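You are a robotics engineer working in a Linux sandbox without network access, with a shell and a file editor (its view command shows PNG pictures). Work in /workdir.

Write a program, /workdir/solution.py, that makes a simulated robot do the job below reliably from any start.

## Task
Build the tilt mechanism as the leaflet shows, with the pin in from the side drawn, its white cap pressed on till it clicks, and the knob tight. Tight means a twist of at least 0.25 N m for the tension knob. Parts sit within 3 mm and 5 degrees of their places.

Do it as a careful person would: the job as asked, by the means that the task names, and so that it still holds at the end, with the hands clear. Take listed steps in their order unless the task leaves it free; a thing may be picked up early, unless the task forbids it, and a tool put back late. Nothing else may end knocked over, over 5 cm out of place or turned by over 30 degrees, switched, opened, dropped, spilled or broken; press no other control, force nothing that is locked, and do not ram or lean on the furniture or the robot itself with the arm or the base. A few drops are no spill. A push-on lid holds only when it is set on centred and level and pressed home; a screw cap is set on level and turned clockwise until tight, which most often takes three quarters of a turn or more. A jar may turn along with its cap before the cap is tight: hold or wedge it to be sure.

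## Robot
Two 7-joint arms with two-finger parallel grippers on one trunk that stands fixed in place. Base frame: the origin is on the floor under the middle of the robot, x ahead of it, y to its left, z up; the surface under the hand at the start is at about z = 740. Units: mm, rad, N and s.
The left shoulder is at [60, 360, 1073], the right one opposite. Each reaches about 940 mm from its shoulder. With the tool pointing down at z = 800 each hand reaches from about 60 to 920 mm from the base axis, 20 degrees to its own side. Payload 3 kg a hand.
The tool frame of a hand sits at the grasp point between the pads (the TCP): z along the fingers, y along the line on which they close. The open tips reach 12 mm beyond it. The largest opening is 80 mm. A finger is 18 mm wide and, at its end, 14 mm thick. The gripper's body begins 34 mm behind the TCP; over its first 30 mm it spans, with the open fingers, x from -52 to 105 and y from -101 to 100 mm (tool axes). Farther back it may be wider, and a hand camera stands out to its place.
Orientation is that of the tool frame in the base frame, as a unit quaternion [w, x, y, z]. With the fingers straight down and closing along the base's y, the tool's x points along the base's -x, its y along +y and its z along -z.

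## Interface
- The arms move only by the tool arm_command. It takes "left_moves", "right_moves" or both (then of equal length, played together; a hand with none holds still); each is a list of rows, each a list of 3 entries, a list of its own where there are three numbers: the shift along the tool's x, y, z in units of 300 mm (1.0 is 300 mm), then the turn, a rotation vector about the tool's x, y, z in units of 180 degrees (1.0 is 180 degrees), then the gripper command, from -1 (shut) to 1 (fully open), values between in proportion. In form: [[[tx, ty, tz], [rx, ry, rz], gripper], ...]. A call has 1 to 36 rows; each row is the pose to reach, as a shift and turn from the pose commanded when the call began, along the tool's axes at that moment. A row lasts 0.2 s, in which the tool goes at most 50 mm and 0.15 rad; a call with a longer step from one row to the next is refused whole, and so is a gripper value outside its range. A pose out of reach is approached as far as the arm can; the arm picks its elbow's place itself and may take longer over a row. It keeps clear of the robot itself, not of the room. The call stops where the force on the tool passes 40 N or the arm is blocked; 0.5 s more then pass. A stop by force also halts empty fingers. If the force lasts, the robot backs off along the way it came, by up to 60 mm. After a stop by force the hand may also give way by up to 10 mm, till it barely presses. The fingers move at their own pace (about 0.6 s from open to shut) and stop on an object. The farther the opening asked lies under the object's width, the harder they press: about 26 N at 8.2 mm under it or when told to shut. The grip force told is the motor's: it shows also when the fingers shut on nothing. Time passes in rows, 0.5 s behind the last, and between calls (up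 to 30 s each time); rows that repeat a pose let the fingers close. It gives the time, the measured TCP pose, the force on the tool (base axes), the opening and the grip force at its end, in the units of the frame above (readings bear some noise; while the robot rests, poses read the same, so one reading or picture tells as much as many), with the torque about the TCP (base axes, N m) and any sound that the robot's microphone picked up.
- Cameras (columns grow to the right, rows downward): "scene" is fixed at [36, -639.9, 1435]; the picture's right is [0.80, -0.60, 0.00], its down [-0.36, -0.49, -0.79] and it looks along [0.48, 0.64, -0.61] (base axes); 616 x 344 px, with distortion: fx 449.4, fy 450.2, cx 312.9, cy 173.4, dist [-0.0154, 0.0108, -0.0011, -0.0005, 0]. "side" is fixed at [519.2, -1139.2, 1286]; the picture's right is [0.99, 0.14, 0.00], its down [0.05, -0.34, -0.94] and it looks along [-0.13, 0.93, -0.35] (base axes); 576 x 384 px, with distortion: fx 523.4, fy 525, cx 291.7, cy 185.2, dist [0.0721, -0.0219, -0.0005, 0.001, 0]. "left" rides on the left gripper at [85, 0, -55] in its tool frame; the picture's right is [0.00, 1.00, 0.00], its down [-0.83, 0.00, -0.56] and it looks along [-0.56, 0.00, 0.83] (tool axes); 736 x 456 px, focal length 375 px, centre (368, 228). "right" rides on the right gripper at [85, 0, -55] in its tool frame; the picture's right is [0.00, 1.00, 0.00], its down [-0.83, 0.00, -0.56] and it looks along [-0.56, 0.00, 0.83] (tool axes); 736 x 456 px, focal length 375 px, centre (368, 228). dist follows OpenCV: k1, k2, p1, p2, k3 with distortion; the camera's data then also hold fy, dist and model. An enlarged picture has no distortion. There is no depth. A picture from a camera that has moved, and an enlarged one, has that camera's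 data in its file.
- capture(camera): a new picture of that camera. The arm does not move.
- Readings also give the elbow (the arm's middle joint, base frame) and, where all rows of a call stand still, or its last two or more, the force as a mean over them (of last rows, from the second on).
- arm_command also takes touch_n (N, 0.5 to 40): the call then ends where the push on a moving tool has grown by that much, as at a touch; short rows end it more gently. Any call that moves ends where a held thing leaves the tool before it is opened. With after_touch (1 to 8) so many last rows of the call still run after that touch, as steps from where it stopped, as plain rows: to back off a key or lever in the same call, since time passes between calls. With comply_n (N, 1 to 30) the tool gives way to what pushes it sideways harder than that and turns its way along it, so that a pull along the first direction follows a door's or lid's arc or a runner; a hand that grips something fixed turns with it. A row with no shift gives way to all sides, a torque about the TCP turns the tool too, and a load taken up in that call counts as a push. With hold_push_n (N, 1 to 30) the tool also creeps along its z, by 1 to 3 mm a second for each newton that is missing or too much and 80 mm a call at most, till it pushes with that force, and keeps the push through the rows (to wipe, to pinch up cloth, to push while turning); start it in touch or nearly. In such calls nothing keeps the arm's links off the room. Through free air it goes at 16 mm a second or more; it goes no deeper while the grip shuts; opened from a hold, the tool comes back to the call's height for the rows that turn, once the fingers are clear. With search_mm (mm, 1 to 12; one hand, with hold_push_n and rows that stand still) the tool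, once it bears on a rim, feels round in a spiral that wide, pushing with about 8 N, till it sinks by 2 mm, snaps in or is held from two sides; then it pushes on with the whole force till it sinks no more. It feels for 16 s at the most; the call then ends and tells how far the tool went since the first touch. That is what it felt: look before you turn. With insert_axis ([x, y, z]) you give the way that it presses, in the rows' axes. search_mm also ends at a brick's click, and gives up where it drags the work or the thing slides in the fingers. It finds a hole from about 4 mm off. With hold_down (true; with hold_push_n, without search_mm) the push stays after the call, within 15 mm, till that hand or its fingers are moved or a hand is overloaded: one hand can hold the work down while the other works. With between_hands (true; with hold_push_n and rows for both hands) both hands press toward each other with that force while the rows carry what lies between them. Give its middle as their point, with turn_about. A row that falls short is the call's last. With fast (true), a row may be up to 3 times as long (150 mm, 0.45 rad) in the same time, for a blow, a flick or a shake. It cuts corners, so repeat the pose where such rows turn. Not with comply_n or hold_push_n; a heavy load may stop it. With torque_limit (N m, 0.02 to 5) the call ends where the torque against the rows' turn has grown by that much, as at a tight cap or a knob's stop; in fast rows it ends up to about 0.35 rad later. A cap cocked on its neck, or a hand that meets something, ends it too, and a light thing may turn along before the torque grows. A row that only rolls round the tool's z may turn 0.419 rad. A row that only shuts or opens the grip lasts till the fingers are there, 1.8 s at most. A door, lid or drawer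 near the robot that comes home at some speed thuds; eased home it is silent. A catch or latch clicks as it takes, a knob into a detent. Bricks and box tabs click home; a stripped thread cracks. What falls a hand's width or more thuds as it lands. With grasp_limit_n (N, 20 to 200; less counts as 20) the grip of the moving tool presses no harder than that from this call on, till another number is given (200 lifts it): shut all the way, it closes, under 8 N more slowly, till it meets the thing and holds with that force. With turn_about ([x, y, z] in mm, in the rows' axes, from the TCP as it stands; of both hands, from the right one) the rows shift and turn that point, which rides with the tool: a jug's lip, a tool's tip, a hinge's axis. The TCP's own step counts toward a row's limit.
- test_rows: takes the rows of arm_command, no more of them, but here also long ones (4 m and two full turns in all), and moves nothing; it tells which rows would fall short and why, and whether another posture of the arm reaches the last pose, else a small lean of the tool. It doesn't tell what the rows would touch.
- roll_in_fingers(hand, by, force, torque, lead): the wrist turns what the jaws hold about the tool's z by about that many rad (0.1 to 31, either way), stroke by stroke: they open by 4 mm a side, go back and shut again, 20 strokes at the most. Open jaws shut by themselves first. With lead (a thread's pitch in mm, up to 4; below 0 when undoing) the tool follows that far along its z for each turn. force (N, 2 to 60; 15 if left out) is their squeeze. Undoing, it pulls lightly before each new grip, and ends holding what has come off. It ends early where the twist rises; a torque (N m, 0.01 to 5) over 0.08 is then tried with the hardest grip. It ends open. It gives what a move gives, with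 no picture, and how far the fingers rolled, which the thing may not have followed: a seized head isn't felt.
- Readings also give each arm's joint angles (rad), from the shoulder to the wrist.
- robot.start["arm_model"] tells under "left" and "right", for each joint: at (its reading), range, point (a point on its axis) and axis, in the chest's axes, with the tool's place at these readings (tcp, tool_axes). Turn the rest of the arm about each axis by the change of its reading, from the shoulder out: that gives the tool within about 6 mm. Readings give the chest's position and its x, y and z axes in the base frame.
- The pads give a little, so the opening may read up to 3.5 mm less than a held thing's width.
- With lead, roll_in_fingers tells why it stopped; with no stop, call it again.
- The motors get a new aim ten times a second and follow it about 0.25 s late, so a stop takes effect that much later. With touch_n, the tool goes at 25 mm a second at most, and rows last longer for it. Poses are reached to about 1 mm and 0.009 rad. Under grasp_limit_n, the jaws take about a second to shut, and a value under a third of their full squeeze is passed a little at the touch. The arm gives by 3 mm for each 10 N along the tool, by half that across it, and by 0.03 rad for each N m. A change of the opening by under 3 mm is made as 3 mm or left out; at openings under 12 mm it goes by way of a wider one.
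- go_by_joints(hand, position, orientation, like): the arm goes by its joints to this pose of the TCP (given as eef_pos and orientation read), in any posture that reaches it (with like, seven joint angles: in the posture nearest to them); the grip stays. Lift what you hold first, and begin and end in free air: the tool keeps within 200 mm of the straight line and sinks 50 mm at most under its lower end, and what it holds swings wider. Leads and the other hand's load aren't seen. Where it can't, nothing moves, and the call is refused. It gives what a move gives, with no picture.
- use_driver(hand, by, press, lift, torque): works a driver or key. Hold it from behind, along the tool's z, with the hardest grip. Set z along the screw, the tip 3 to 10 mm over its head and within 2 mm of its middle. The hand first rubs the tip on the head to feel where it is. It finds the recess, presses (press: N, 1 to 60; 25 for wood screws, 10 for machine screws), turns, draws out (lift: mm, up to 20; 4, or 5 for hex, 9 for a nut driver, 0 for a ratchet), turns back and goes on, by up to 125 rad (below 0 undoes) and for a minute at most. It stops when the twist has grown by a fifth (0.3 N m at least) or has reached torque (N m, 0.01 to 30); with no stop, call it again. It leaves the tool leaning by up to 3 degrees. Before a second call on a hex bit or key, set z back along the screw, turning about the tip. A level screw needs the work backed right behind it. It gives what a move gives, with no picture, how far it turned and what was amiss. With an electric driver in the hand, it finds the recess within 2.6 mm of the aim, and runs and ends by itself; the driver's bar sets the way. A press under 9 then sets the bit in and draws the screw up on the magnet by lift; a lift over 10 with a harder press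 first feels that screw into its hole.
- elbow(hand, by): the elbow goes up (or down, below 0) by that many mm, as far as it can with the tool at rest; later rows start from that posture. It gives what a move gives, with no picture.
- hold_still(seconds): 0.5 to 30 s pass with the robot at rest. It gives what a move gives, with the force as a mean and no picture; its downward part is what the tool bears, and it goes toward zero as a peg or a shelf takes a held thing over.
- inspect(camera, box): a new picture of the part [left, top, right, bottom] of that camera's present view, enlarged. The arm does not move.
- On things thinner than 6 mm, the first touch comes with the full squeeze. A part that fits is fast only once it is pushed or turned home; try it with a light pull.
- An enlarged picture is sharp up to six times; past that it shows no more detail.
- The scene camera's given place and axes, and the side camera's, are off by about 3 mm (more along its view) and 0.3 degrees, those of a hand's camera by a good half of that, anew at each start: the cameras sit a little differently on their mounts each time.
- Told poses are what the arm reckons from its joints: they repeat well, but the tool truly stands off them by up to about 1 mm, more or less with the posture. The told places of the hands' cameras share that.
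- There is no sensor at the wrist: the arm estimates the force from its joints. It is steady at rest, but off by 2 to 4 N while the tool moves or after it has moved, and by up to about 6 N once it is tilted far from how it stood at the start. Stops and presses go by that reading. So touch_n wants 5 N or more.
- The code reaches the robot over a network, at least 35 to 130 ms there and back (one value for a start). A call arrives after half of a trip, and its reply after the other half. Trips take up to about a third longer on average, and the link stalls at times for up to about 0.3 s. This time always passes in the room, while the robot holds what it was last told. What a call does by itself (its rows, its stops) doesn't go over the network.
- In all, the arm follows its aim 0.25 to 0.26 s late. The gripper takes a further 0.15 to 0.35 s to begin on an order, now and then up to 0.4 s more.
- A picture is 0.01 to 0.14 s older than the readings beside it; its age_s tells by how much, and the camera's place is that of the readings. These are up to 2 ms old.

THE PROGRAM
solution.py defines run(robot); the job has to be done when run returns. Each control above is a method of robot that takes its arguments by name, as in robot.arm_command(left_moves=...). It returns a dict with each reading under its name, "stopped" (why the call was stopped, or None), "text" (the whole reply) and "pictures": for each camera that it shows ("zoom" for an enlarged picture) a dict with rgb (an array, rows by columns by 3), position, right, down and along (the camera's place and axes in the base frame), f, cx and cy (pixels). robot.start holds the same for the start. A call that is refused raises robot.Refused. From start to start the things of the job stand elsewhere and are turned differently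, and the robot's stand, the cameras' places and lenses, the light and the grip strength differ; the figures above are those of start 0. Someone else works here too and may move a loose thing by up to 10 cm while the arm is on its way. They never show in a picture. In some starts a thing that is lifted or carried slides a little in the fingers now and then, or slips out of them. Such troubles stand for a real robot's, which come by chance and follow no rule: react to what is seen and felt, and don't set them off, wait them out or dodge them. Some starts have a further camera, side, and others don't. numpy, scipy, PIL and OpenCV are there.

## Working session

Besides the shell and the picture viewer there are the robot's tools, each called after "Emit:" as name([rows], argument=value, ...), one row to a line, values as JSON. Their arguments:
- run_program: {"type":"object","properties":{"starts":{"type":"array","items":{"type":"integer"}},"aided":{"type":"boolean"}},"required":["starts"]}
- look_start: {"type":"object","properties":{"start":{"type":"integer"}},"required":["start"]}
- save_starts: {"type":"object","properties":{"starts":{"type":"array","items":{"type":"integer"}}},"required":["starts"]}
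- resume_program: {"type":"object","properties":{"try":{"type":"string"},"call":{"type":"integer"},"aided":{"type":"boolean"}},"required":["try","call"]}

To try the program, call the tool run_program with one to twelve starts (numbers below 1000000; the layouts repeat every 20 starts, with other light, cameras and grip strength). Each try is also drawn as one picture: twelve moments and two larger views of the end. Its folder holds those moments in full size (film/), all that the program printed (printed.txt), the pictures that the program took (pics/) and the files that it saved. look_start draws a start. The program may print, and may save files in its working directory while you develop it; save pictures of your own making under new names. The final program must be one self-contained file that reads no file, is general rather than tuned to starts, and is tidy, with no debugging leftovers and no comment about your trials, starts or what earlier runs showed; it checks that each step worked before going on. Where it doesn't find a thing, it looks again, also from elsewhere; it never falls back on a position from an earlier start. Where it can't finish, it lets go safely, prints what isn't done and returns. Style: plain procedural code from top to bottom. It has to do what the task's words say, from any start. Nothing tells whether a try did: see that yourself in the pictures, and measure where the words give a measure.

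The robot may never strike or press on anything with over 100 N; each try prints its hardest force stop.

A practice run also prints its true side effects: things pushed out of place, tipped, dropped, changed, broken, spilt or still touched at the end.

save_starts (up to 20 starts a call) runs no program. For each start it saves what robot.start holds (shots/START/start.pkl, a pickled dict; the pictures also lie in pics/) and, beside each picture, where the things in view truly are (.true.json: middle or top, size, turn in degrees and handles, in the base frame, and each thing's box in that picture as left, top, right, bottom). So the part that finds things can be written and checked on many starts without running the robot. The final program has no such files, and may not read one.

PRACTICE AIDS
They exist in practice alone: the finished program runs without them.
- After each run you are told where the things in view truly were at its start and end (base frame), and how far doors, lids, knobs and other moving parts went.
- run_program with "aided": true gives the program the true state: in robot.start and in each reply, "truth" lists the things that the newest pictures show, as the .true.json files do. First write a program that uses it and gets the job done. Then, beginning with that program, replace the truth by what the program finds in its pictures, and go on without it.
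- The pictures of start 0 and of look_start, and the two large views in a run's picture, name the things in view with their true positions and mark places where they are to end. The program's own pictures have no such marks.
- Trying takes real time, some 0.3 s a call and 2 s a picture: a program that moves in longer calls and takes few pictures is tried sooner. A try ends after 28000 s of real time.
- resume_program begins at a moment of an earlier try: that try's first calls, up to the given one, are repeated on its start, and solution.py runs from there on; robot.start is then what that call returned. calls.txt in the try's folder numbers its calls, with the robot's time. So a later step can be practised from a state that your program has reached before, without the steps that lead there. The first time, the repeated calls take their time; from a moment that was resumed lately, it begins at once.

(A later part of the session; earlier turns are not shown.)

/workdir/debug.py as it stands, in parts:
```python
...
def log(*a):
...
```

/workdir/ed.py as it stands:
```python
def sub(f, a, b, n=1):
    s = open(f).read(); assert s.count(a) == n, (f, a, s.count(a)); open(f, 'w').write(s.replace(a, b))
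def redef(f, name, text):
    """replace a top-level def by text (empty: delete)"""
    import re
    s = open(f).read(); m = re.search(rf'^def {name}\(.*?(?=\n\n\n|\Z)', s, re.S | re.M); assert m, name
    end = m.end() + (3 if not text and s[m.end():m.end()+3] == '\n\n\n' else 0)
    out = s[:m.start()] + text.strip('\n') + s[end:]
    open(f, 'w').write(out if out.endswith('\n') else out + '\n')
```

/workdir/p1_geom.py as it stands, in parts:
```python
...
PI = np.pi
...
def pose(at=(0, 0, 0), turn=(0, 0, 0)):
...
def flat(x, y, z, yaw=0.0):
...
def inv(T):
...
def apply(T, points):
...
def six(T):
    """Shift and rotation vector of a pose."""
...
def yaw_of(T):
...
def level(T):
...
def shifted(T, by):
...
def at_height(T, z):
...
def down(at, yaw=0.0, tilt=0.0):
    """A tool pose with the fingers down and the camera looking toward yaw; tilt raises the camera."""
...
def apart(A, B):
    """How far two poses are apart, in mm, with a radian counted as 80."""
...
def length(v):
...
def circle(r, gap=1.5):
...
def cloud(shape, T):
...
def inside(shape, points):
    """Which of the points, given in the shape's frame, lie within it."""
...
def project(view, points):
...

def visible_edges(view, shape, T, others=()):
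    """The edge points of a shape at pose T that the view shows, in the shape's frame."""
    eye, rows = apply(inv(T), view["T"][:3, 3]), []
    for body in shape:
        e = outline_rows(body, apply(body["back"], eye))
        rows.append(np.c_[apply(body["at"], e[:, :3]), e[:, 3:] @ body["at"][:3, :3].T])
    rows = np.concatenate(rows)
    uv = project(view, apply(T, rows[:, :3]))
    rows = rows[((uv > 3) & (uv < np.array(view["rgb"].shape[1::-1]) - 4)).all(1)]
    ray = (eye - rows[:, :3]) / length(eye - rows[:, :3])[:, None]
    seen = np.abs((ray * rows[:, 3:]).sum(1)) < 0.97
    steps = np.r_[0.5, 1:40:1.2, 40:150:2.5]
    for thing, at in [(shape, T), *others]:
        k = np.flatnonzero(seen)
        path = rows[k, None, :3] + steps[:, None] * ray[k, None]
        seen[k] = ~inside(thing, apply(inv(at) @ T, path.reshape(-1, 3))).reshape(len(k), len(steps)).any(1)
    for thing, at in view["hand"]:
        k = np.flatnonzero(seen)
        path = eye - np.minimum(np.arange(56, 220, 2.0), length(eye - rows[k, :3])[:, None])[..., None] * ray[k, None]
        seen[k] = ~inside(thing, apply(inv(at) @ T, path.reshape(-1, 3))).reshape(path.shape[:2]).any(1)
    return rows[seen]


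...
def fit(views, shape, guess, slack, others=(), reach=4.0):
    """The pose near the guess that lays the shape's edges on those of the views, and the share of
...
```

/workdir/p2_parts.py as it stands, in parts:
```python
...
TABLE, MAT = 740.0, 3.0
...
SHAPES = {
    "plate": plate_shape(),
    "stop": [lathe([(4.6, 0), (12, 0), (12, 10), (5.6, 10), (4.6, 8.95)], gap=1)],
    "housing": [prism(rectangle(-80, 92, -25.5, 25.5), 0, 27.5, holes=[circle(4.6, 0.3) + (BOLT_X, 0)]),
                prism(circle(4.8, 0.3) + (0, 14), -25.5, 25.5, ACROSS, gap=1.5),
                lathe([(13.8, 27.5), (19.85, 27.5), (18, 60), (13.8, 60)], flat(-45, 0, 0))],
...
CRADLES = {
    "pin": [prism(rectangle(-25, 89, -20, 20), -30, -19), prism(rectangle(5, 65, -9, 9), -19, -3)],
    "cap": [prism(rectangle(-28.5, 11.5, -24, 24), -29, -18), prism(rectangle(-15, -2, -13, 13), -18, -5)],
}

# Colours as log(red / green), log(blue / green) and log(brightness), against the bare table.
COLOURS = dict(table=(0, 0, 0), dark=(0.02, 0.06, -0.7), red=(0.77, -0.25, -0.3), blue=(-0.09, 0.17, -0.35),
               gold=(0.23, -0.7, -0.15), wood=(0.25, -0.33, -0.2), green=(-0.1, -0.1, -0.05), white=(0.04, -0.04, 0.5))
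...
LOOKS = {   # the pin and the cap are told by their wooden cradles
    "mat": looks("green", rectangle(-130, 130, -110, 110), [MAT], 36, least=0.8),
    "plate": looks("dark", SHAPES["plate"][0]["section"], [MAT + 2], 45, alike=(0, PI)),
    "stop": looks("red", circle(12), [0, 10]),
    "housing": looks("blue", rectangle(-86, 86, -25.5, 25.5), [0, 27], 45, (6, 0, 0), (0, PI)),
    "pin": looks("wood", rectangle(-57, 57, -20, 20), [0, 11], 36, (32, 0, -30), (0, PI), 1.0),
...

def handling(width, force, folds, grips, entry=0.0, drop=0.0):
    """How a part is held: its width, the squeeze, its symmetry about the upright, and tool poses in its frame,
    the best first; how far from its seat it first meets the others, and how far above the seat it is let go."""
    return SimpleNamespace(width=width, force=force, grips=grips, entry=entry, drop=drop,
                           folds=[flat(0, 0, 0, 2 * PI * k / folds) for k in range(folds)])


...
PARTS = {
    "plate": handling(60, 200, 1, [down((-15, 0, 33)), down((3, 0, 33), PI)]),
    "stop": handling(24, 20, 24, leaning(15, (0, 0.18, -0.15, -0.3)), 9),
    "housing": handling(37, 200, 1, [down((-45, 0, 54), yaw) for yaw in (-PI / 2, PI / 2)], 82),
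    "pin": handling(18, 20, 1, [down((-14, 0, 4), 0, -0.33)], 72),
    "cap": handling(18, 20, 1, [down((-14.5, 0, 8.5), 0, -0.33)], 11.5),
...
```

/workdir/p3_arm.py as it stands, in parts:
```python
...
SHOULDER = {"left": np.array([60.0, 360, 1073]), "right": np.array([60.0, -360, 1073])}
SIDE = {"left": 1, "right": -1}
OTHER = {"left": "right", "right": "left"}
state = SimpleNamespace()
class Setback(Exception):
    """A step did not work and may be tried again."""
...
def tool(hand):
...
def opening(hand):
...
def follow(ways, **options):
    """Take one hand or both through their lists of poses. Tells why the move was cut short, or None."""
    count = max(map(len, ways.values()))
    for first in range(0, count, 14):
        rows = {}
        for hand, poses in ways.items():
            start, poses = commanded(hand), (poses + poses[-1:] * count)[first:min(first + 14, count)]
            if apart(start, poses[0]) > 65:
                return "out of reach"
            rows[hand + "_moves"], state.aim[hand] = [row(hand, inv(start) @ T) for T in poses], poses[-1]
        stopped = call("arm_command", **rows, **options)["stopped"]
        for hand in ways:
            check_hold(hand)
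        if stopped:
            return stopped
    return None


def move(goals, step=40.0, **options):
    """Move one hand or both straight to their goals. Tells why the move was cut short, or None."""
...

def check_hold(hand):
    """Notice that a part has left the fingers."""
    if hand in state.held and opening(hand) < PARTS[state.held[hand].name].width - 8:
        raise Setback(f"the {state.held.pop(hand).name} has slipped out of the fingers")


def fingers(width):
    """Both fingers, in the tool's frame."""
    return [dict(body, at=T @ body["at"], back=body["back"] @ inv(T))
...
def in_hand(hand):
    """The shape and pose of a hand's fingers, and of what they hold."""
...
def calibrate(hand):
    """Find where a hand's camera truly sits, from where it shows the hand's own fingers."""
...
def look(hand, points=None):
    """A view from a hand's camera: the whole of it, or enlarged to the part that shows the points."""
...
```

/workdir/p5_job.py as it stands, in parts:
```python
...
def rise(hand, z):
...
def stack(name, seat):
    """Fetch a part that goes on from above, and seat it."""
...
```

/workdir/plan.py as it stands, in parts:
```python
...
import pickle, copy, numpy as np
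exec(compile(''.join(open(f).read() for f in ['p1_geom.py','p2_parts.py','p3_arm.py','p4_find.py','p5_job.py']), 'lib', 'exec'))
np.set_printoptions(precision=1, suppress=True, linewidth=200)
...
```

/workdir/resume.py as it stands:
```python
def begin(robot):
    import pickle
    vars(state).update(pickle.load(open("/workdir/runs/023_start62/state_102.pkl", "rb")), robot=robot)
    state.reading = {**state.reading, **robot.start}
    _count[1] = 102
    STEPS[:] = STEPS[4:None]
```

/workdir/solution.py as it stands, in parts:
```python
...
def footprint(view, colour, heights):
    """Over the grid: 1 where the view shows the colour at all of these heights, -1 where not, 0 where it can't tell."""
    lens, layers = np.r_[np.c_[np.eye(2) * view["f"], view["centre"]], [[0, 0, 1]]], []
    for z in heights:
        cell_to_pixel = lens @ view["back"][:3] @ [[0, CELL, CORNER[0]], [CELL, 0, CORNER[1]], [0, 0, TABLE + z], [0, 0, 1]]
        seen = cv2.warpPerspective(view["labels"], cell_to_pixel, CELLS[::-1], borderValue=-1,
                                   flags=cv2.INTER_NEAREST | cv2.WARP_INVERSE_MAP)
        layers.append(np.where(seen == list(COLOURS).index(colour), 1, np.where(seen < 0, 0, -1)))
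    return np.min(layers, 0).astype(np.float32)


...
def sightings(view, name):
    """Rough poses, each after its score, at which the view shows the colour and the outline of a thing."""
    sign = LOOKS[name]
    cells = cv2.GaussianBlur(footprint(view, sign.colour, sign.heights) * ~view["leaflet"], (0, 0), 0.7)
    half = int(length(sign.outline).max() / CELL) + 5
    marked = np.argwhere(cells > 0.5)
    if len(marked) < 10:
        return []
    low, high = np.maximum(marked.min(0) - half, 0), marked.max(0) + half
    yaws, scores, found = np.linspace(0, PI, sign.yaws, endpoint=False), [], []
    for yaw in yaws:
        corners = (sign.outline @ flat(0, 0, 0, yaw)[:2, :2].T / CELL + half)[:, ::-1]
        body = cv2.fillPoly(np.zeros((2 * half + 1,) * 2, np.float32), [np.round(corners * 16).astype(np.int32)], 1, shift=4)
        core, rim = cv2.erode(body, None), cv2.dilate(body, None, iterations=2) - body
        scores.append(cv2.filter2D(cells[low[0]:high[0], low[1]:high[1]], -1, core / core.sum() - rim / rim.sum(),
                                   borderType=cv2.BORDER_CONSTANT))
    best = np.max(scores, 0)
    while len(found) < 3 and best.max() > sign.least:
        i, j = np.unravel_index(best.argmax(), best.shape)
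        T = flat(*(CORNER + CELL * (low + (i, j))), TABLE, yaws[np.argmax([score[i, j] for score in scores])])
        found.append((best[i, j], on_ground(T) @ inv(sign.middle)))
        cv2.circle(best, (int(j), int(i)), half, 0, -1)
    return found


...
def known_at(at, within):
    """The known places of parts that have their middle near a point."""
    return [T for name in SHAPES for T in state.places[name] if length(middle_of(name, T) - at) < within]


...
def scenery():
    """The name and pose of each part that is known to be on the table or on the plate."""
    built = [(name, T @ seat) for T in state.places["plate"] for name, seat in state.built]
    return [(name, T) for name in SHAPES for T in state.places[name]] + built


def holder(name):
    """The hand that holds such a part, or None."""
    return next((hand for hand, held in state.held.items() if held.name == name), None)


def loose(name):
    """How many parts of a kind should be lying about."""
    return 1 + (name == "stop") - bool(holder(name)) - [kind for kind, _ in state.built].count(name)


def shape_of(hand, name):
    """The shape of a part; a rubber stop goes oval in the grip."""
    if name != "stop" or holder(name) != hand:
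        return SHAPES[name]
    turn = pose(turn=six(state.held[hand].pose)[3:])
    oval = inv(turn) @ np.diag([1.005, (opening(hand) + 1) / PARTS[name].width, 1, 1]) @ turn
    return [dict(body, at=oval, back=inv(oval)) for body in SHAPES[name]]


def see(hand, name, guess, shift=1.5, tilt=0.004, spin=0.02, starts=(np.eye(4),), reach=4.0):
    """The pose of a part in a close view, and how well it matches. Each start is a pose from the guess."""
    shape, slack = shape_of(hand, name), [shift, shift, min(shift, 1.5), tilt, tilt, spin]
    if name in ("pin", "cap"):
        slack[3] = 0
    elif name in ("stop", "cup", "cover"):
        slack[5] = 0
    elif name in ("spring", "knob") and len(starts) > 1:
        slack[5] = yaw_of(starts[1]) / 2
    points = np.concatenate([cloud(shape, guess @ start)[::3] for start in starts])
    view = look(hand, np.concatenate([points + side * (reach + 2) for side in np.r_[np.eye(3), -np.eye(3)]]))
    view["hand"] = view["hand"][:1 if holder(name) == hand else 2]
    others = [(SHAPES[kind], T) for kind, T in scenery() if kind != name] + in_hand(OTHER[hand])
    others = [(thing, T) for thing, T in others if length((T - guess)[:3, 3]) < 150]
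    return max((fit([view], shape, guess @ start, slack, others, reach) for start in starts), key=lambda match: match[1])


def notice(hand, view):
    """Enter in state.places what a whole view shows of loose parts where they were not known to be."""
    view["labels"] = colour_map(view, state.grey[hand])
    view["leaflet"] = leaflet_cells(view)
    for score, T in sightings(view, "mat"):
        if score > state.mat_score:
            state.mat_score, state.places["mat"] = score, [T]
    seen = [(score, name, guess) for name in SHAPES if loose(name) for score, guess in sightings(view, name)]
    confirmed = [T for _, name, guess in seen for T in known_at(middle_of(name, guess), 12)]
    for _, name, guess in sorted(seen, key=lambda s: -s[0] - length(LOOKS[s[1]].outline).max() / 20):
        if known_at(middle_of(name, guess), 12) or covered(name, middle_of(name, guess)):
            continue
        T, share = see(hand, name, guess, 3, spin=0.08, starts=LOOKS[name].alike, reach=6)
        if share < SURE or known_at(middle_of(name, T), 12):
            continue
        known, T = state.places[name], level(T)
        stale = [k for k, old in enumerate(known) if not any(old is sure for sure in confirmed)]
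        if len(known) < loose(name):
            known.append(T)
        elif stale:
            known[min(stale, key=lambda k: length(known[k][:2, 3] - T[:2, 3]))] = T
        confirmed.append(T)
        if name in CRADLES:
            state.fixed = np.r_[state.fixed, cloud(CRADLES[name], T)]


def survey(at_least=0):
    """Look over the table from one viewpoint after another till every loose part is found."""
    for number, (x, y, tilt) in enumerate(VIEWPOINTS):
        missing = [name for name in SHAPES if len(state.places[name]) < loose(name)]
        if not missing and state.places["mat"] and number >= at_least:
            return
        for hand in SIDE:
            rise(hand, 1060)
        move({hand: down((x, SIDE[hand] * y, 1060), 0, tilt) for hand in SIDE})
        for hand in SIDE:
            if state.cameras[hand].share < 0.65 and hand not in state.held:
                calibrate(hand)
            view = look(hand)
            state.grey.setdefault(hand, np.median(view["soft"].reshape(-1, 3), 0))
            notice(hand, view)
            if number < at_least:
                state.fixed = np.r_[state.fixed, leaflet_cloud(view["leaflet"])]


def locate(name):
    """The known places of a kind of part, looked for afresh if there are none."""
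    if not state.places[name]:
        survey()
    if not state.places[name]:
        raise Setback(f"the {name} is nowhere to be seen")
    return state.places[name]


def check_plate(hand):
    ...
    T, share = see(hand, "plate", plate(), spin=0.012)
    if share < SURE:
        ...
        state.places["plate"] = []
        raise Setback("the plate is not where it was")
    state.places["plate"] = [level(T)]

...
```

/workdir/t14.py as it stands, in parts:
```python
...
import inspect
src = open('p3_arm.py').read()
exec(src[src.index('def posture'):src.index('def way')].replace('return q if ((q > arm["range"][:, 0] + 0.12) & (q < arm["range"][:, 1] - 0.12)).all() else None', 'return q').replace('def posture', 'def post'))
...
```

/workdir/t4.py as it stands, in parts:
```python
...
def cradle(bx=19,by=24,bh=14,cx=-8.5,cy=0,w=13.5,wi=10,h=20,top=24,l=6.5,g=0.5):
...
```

```bash
cd /workdir && cat > /tmp/e1.py <<'E'
import sys; sys.path.insert(0,'/workdir')
from ed import *
# ---------------- p1
sub('p1_geom.py', '''def visible_edges(''', '''def silhouette(view, things, margin):
    """The pixels of a view that these shapes, each with its pose, cover, and so many pixels round them."""
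    mask = np.zeros(view["rgb"].shape[:2], np.uint8)
    for shape, T in things:
        for body in shape:
            line = cv2.convexHull(project(view, cloud([body], T)).astype(np.int32))
            if body["heights"] and np.ptp(body["heights"]) < 4:
                face = np.insert(body["section"], 2, body["heights"][1], axis=1)
                line = project(view, apply(T @ body["at"], face)).astype(np.int32)
            cv2.polylines(cv2.fillPoly(mask, [line], 1), [line], True, 1, 2 * margin)
    return mask > 0


def visible_edges(''')
# ---------------- p2
sub('p2_parts.py', '''# Colours as log''', '''BOUNDS = {name: np.percentile(cloud(shape, np.eye(4)), (0, 100), axis=0).T for name, shape in SHAPES.items()}
MIDDLES = {name: bounds.mean(1) for name, bounds in BOUNDS.items()}

# Colours as log''')
sub('p2_parts.py', '''def handling(''', '''UPSIDE_DOWN = {name: [pose(2 * MIDDLES[name], (PI, 0, 0)) @ T for T in LOOKS[name].alike] for name in ("cup", "cover", "knob")}
PITCHES = {     # how far a part that has fallen may lie tipped about its y
    "plate": [0], "housing": [0], "pin": [0.07], "cap": [-PI / 2, 0, PI / 2],
    **{name: np.arange(3) * PI / 4 for name in ("stop", "spring")}, **{name: np.arange(5) * PI / 4 for name in UPSIDE_DOWN}}
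HUBS = dict(MIDDLES, pin=(-7, 0, 0))       # where a part is thick enough to be taken, however it lies


def handling(''')
s = open('p2_parts.py').read().replace("}\n\n\nUPSIDE_DOWN", "}\nUPSIDE_DOWN").replace("}\n\nBOUNDS", "}\nBOUNDS"); open('p2_parts.py','w').write(s)
# ---------------- p3
redef('p3_arm.py', 'stretch', '''
def wrist(hand, T):
    """The distance from shoulder to wrist at a tool pose, and the height of the wrist's underside."""
    out = apply(inv(T), SHOULDER[hand]) * (1, 1, 0)
    out /= length(out)
    middle, axle = apply(T, 88 * out - (0, 0, 207)), T[:3, :3] @ np.cross(out, (0, 0, 1))
    return length(middle - SHOULDER[hand]), middle[2] - 55 - 100 * abs(axle[2])
''')
redef('p3_arm.py', 'check_hold', '''
def check_hold(hand):
    """Notice that a part has left the fingers."""
    if hand in state.held and opening(hand) < PARTS[state.held[hand].name].width - 8:
        held = state.held.pop(hand)
        state.slipped[held.name] = hand, tool(hand) @ held.pose
        raise Setback(f"the {held.name} has slipped out of the fingers")
''')
E
python /tmp/e1.py && cat > p4_find.py <<'E'


# ---------------------------------------------------------------- finding things on the table

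CELL, CORNER, CELLS = 3.0, np.array([150.0, -650.0]), (334, 467)     # a grid over the table, x by y
SURE = 0.55                                                         # the share of edges that makes a match
VIEWPOINTS = [(620, 190, 0.4), (450, 190, 0.4), (690, 230, 0.2), (540, 320, 0.4), (380, 290, 0.4), (680, 130, 0.4),
              (530, 130, 0.2)]                                       # x, y to the hand's own side, tilt
LABEL = {colour: number for number, colour in enumerate(COLOURS)}


def colour_map(view, grey):
    """The label of the nearest colour for each pixel, given the table's grey; -1 where the hand hides it."""
    r, g, b = np.moveaxis(np.log((view["soft"] + 4) / (grey + 4)), 2, 0)
    tone = np.stack([r - g, b - g, (r + g + b) / 3], 2)
    labels = np.argmin([length((tone - colour) / (1, 1, 5)) for colour in COLOURS.values()], 0).astype(np.float32)
    labels[silhouette(view, view["hand"], 10)] = -1
    return labels


def footprint(view, colour, heights):
    """Over the grid: 1 where the view shows the colour at all of these heights, -1 where not, 0 where it can't tell."""
    lens, layers = np.r_[np.c_[np.eye(2) * view["f"], view["centre"]], [[0, 0, 1]]], []
    for z in heights:
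        cell_to_pixel = lens @ view["back"][:3] @ [[0, CELL, CORNER[0]], [CELL, 0, CORNER[1]], [0, 0, TABLE + z], [0, 0, 1]]
        seen = cv2.warpPerspective(view["labels"], cell_to_pixel, CELLS[::-1], borderValue=-1,
                                   flags=cv2.INTER_NEAREST | cv2.WARP_INVERSE_MAP)
        layers.append(np.where(seen == LABEL[colour], 1, np.where(seen < 0, 0, -1)))
    return np.min(layers, 0).astype(np.float32)


def note_leaflet(view):
    """Place the leaflet: it leans back from the near edge of the cells that most views show white."""
    state.white += footprint(view, "white", [0])
    cells = cv2.blur(np.float32(state.white > 0), (15, 15)) > 0.4
    columns = np.flatnonzero(cells.any(0))[::4]
    foot = np.c_[CORNER + CELL * np.c_[cells.argmax(0)[columns], columns], np.full(len(columns), TABLE)]
    state.leaflet = (foot[:, None] + np.arange(0, 270, 12)[:, None] * (0.7, 0, 1)).reshape(-1, 3)


def blank_leaflet(view):
    """Take the leaflet with its drawings out of a view's labels."""
    points = state.leaflet[apply(view["back"], state.leaflet)[:, 2] > 60]
    if len(points):
        cv2.fillConvexPoly(view["labels"], cv2.convexHull(project(view, points).astype(np.int32)), -1)


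def sightings(view, name):
    """Rough poses, each after its score, at which the view shows the colour and the outline of a thing."""
    sign = LOOKS[name]
    cells = cv2.GaussianBlur(footprint(view, sign.colour, sign.heights), (0, 0), 0.7)
    half = int(length(sign.outline).max() / CELL) + 5
    marked = np.argwhere(cells > 0.5)
    if len(marked) < 10:
        return []
    low, high = np.maximum(marked.min(0) - half, 0), marked.max(0) + half
    yaws, scores, found = np.linspace(0, PI, sign.yaws, endpoint=False), [], []
    for yaw in yaws:
        corners = (sign.outline @ flat(0, 0, 0, yaw)[:2, :2].T / CELL + half)[:, ::-1]
        body = cv2.fillPoly(np.zeros((2 * half + 1,) * 2, np.float32), [np.round(corners * 16).astype(np.int32)], 1, shift=4)
        core, rim = cv2.erode(body, None), cv2.dilate(body, None, iterations=2) - body
        scores.append(cv2.filter2D(cells[low[0]:high[0], low[1]:high[1]], -1, core / core.sum() - rim / rim.sum(),
                                   borderType=cv2.BORDER_CONSTANT))
    best = np.max(scores, 0)
    while len(found) < 3 and best.max() > sign.least:
        i, j = np.unravel_index(best.argmax(), best.shape)
        T = flat(*(CORNER + CELL * (low + (i, j))), 0, yaws[np.argmax([score[i, j] for score in scores])])
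        found.append((best[i, j], at_height(T, ground(T)) @ inv(sign.middle)))
        cv2.circle(best, (int(j), int(i)), half, 0, -1)
    return found


def ground(T):
    """The height of the table, or of the mat where that lies under a pose."""
    return TABLE + MAT * any((np.abs(apply(inv(mat), T[:3, 3])[:2]) < (130, 110)).all() for mat in state.places["mat"])


def resting(name, T):
    """The pose of a part, moved down or up till the part stands on the ground."""
    return shifted(T, (0, 0, ground(T) - cloud(SHAPES[name], T)[:, 2].min()))


def settled(name, T):
    """A measured pose, made level where it nearly is; a pin or cap gets its z as near to up as it can be."""
    if name in CRADLES:
        T = level(T) @ pose(turn=(0, np.arctan2(-T[2, 0], length(T[:2, 0])), 0))
    return level(T) if T[2, 2] > np.cos(0.04) else T


def middle_of(name, T):
    return apply(T, MIDDLES[name])[:2]


def known_at(at, within):
    """The known places of parts that have their middle near a point."""
    return [T for name in SHAPES for T in state.places[name] if length(middle_of(name, T) - at) < within]


def covered(name, at):
    """Whether a point lies within the outline of a known part or cradle of another kind."""
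    things = [(kind, T) for kind in SHAPES if kind not in CRADLES for T in state.places[kind]] + list(state.cradles.items())
    return any(cv2.pointPolygonTest(LOOKS[kind].outline.astype(np.float32),
                                    tuple(apply(inv(level(T) @ LOOKS[kind].middle), (*at, 0))[:2]), False) > 0
               for kind, T in things if kind != name)


def plate():
    return state.places["plate"][0]


def scenery():
    """The name and pose of each part that is known to be on the table or on the plate."""
    built = [(name, T @ seat) for T in state.places["plate"] for name, seat in state.built]
    return [(name, T) for name in SHAPES for T in state.places[name]] + built


def holder(name):
    """The hand that holds such a part, or None."""
    return next((hand for hand, held in state.held.items() if held.name == name), None)


def loose(name):
    """How many parts of a kind should be lying about."""
    return 1 + (name == "stop") - bool(holder(name)) - [kind for kind, _ in state.built].count(name)


def missing():
    return [name for name in SHAPES if len(state.places[name]) < loose(name)]


def shape_of(hand, name):
    """The shape of a part; a rubber stop goes oval in the grip."""
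    if name != "stop" or holder(name) != hand:
        return SHAPES[name]
    turn = pose(turn=six(state.held[hand].pose)[3:])
    oval = inv(turn) @ np.diag([1.005, (opening(hand) + 1) / PARTS[name].width, 1, 1]) @ turn
    return [dict(body, at=oval, back=inv(oval)) for body in SHAPES[name]]


def see(hand, name, guess, shift=1.5, tilt=0.004, spin=0.02, starts=(np.eye(4),), reach=4.0):
    """The pose of a part in a close view, and how well it matches. Each start is a pose from the guess."""
    shape, slack = shape_of(hand, name), [shift, shift, min(shift, 1.5), tilt, tilt, spin]
    if tilt > 0.04 or guess[2, 2] < np.cos(0.04):
        slack = [shift] * 3 + [max(tilt, 0.05)] * 3
    if name in CRADLES:
        slack[3] = 0
    elif name in ("stop", "cup", "cover"):
        slack[5] = 0
    elif name in ("spring", "knob") and len(starts) > 1:
        slack[5] = yaw_of(LOOKS[name].alike[1]) / 2
    points = np.concatenate([cloud(shape, guess @ start)[::3] for start in starts])
    view = look(hand, np.concatenate([points + side * (reach + 2) for side in np.r_[np.eye(3), -np.eye(3)]]))
    view["hand"] = view["hand"][:1 if holder(name) == hand else 2]
    others = [(SHAPES[kind], T) for kind, T in scenery() if kind != name] + in_hand(OTHER[hand])
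    others = [(thing, T) for thing, T in others if length((T - guess)[:3, 3]) < 150]
    return max((fit([view], shape, guess @ start, slack, others, reach) for start in starts), key=lambda match: match[1])


def in_sight(view, point):
    """The pixel (row, column) at which a view shows a point, or None."""
    pixel = tuple(np.round(project(view, point)[::-1]).astype(int))
    return pixel if min(pixel) >= 0 and np.less(pixel, view["rgb"].shape[:2]).all() else None


def is_match(view, name, T, share):
    """Whether a fit shows the part, and not merely an empty cradle."""
    pixel = in_sight(view, apply(T, HUBS[name]))
    return share > SURE and not (name in CRADLES and pixel and view["labels"][pixel] == LABEL["wood"])


def patches(view, name):
    """Points on the table behind those patches of a part's colour that nothing known accounts for, the largest first."""
    if name in CRADLES:
        pale = view["soft"].min(2)
        mask = (pale > 1.12 * cv2.medianBlur(pale.astype(np.uint8), 41)) & (view["labels"] != LABEL["green"])
        known = [(SHAPES[kind][kind == "plate":], T) for kind, T in scenery()]
    else:
        mask = view["labels"] == LABEL[LOOKS[name].colour]
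        known = [(SHAPES[kind], T) for kind, T in scenery() if LOOKS[kind].colour == LOOKS[name].colour]
    mask = np.uint8(mask & (view["labels"] >= 0) & ~silhouette(view, known, 4))
    mask = cv2.morphologyEx(cv2.morphologyEx(mask, cv2.MORPH_OPEN, None), cv2.MORPH_CLOSE, None, iterations=2)
    _, _, stats, pixels = cv2.connectedComponentsWithStats(mask)
    rays = np.insert((pixels - view["centre"]) / view["f"], 2, 1, axis=1) @ view["T"][:3, :3].T
    depths = (TABLE - view["T"][2, 3]) / rays[:, 2]
    areas = stats[:, cv2.CC_STAT_AREA] * (depths / view["f"]) ** 2 / np.sort(np.ptp(BOUNDS[name], axis=1))[1:].prod()
    points = view["T"][:3, 3] + depths[:, None] * rays
    off = points[:, :2] - state.places["mat"][0][:2, 3]
    likely = (depths > 0) & (areas > 0.12) & (areas < 3) & (off[:, 0] > -250) & (length(off) < 550)
    return points[likely][np.argsort(-areas[likely])][:3]


def tumbles(name, point, eye):
    """Poses in which a part may have come to lie, on the ground or on other things, between a point and the eye."""
    ray = (eye - point) / (eye - point)[2]
    near = [(SHAPES[kind], inv(T)) for kind, T in scenery() if length(T[:3, 3] - point) < 150]
    for pitch in PITCHES[name]:
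        for yaw in np.arange(24) * PI / 12:
            spin = flat(0, 0, 0, 4.6 * yaw * (name in ("spring", "knob")))
            T = flat(*point, yaw) @ pose(turn=(0, pitch, 0)) @ spin @ pose(-MIDDLES[name])
            outline = cloud(SHAPES[name], T)[::4]
            for up in np.arange(ground(T) - outline[:, 2].min(), 130, 4):
                if not any(inside(shape, apply(back, outline + up * ray)).mean() > 0.1 for shape, back in near):
                    break
            yield shifted(T, up * ray)


def notice_fallen(hand, view, name):
    """Look for a missing part in any pose."""
    for point in patches(view, name):
        T, share = see(hand, name, pose(point), 15, 0.2, starts=[shifted(T, -point) for T in tumbles(name, point, view["T"][:3, 3])], reach=8)
        if share > SURE - 0.2:
            T, share = see(hand, name, T, 4, 0.1, starts=LOOKS[name].alike)
        if is_match(view, name, T, share) and not known_at(middle_of(name, T), 8):
            return state.places[name].append(settled(name, T))


def notice(hand, early=False):
    """Enter in state.places what a whole view shows of loose parts where they were not known to be.
    Early views also place the leaflet; later ones also serve to look for parts that have fallen."""
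    view = look(hand)
    view["labels"] = colour_map(view, state.grey.setdefault(hand, np.median(view["soft"].reshape(-1, 3), 0)))
    if early:
        note_leaflet(view)
    blank_leaflet(view)
    for score, T in sightings(view, "mat"):
        if score > state.mat_score:
            state.mat_score, state.places["mat"] = score, [T]
    seen = [(score, name, guess) for name in SHAPES if loose(name) for score, guess in sightings(view, name)]
    confirmed = [T for _, name, guess in seen for T in known_at(middle_of(name, guess), 12)]
    for _, name, guess in sorted(seen, key=lambda s: -s[0] - length(LOOKS[s[1]].outline).max() / 20):
        if known_at(middle_of(name, guess), 12) or covered(name, middle_of(name, guess)):
            continue
        T, share = see(hand, name, guess, 3, spin=0.08, starts=LOOKS[name].alike + UPSIDE_DOWN.get(name, []), reach=6)
        if not is_match(view, name, T, share) or known_at(middle_of(name, T), 12):
            continue
        known, T = state.places[name], settled(name, T)
        stale = [k for k, old in enumerate(known) if not any(old is sure for sure in confirmed)]
        if len(known) < loose(name):
            known.append(T)
        elif stale:
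            known[min(stale, key=lambda k: length(known[k][:2, 3] - T[:2, 3]))] = T
        confirmed.append(T)
        if name in CRADLES:
            state.cradles[name] = T
    if not early and state.places["mat"]:
        for name in missing():
            notice_fallen(hand, view, name)


def survey(at_least=0):
    """Look over the table from one viewpoint after another till every loose part is found."""
    for number, (x, y, tilt) in enumerate(VIEWPOINTS):
        if not missing() and state.places["mat"] and number >= at_least:
            return
        for hand in SIDE:
            rise(hand, 1060)
        move({hand: down((x, SIDE[hand] * y, 1060), 0, tilt) for hand in SIDE})
        for hand in SIDE:
            if state.cameras[hand].share < 0.65 and hand not in state.held:
                calibrate(hand)
            notice(hand, number < at_least)


def locate(name):
    """The known places of a kind of part, looked for afresh if there are none."""
    if not state.places[name]:
        survey()
    if not state.places[name] or not state.places["mat"]:
        raise Setback(f"the {name} is nowhere to be seen")
    return state.places[name]


def check_plate(hand):
    """Measure where the plate is; where it has gone from its place, forget that and tell so."""
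    T, share = see(hand, "plate", plate(), spin=0.012)
    if share < SURE:
        T, share = see(hand, "plate", plate(), 5, spin=0.06, reach=12)
    if share < SURE:
        state.places["plate"] = []
        raise Setback("the plate is not where it was")
    state.places["plate"] = [level(T)]


def check_grip(hand):
    """Measure how the held part sits in the fingers. Tells whether it could be made out."""
    held = state.held[hand]
    guess = tool(hand) @ held.pose
    T, share = see(hand, held.name, guess, tilt=0.03)
    if share < SURE + 0.1 or apart(T, guess) > 4:
        slides = [inv(held.pose) @ pose((x, 0, z), (0, pitch, 0)) @ held.pose
                  for x in (0, -6, 6) for z in (0, 7, 14) for pitch in (0, -0.15, 0.15, -0.3, 0.3)]
        T, share = see(hand, held.name, see(hand, held.name, guess, 4, 0.1, starts=slides, reach=7)[0], tilt=0.03)
    if share > SURE - 0.05:
        held.pose = inv(tool(hand)) @ T
    return share > SURE - 0.05
E
cat mklayouts.py; ls t1[0-4].py; sed -n 1,40p t14.py
```

```text
from off import *
out = {}
st0 = pickle.load(open('shots/3/start.pkl','rb'))
for run, views, truth in data():
    vars(state).update(places={n: [] for n in LOOKS}, fixed=np.zeros((0,3)), mat_score=0, grey={}, held={}, built=[])
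    for k, v in enumerate(views):
        state.grey.setdefault(v['side'], np.median(v['soft'].reshape(-1,3),0))
        v['labels'] = colour_map(v, state.grey[v['side']]); v['leaflet'] = leaflet_cells(v)
        for score, T in sightings(v, 'mat'):
            if score > state.mat_score: state.mat_score, state.places['mat'] = score, [T]
        if k < 6: state.fixed = np.r_[state.fixed, leaflet_cloud(v['leaflet'])]
    others = []
    for t in truth:
        n = [k for k, f in FULL.items() if f == t['name']]
        if not n: others.append(t); continue
        T = tpose(n[0], t)
        if not any(length((T - o)[:3,3]) < 8 for o in state.places[n[0]]):
            state.places[n[0]].append(T)
            if n[0] in CRADLES: state.fixed = np.r_[state.fixed, cloud(CRADLES[n[0]], T)]
    out[int(run.split('start')[1]) % 20] = dict(places=state.places, fixed=state.fixed, others=others)
    print(run, {n: len(p) for n, p in state.places.items() if len(p) != 1}, sorted({t['name'] for t in others}))
pickle.dump(out, open('layouts.pkl','wb'))
t10.py
t11.py
t12.py
t13.py
t14.py
from plan import *
np.set_printoptions(precision=2)
setup(6)
print(np.array(state.reading['arm_model']['right']['range']).T)
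import inspect
src = open('p3_arm.py').read()
exec(src[src.index('def posture'):src.index('def way')].replace('return q if ((q > arm["range"][:, 0] + 0.12) & (q < arm["range"][:, 1] - 0.12)).all() else None', 'return q').replace('def posture', 'def post'))
T = state.places['cap'][0] @ PARTS['cap'].grips[0]
for up in (0, 50, 90, 110): print(up, post('right', shifted(T,(0,0,up))), stretch('right', shifted(T,(0,0,up))))
```

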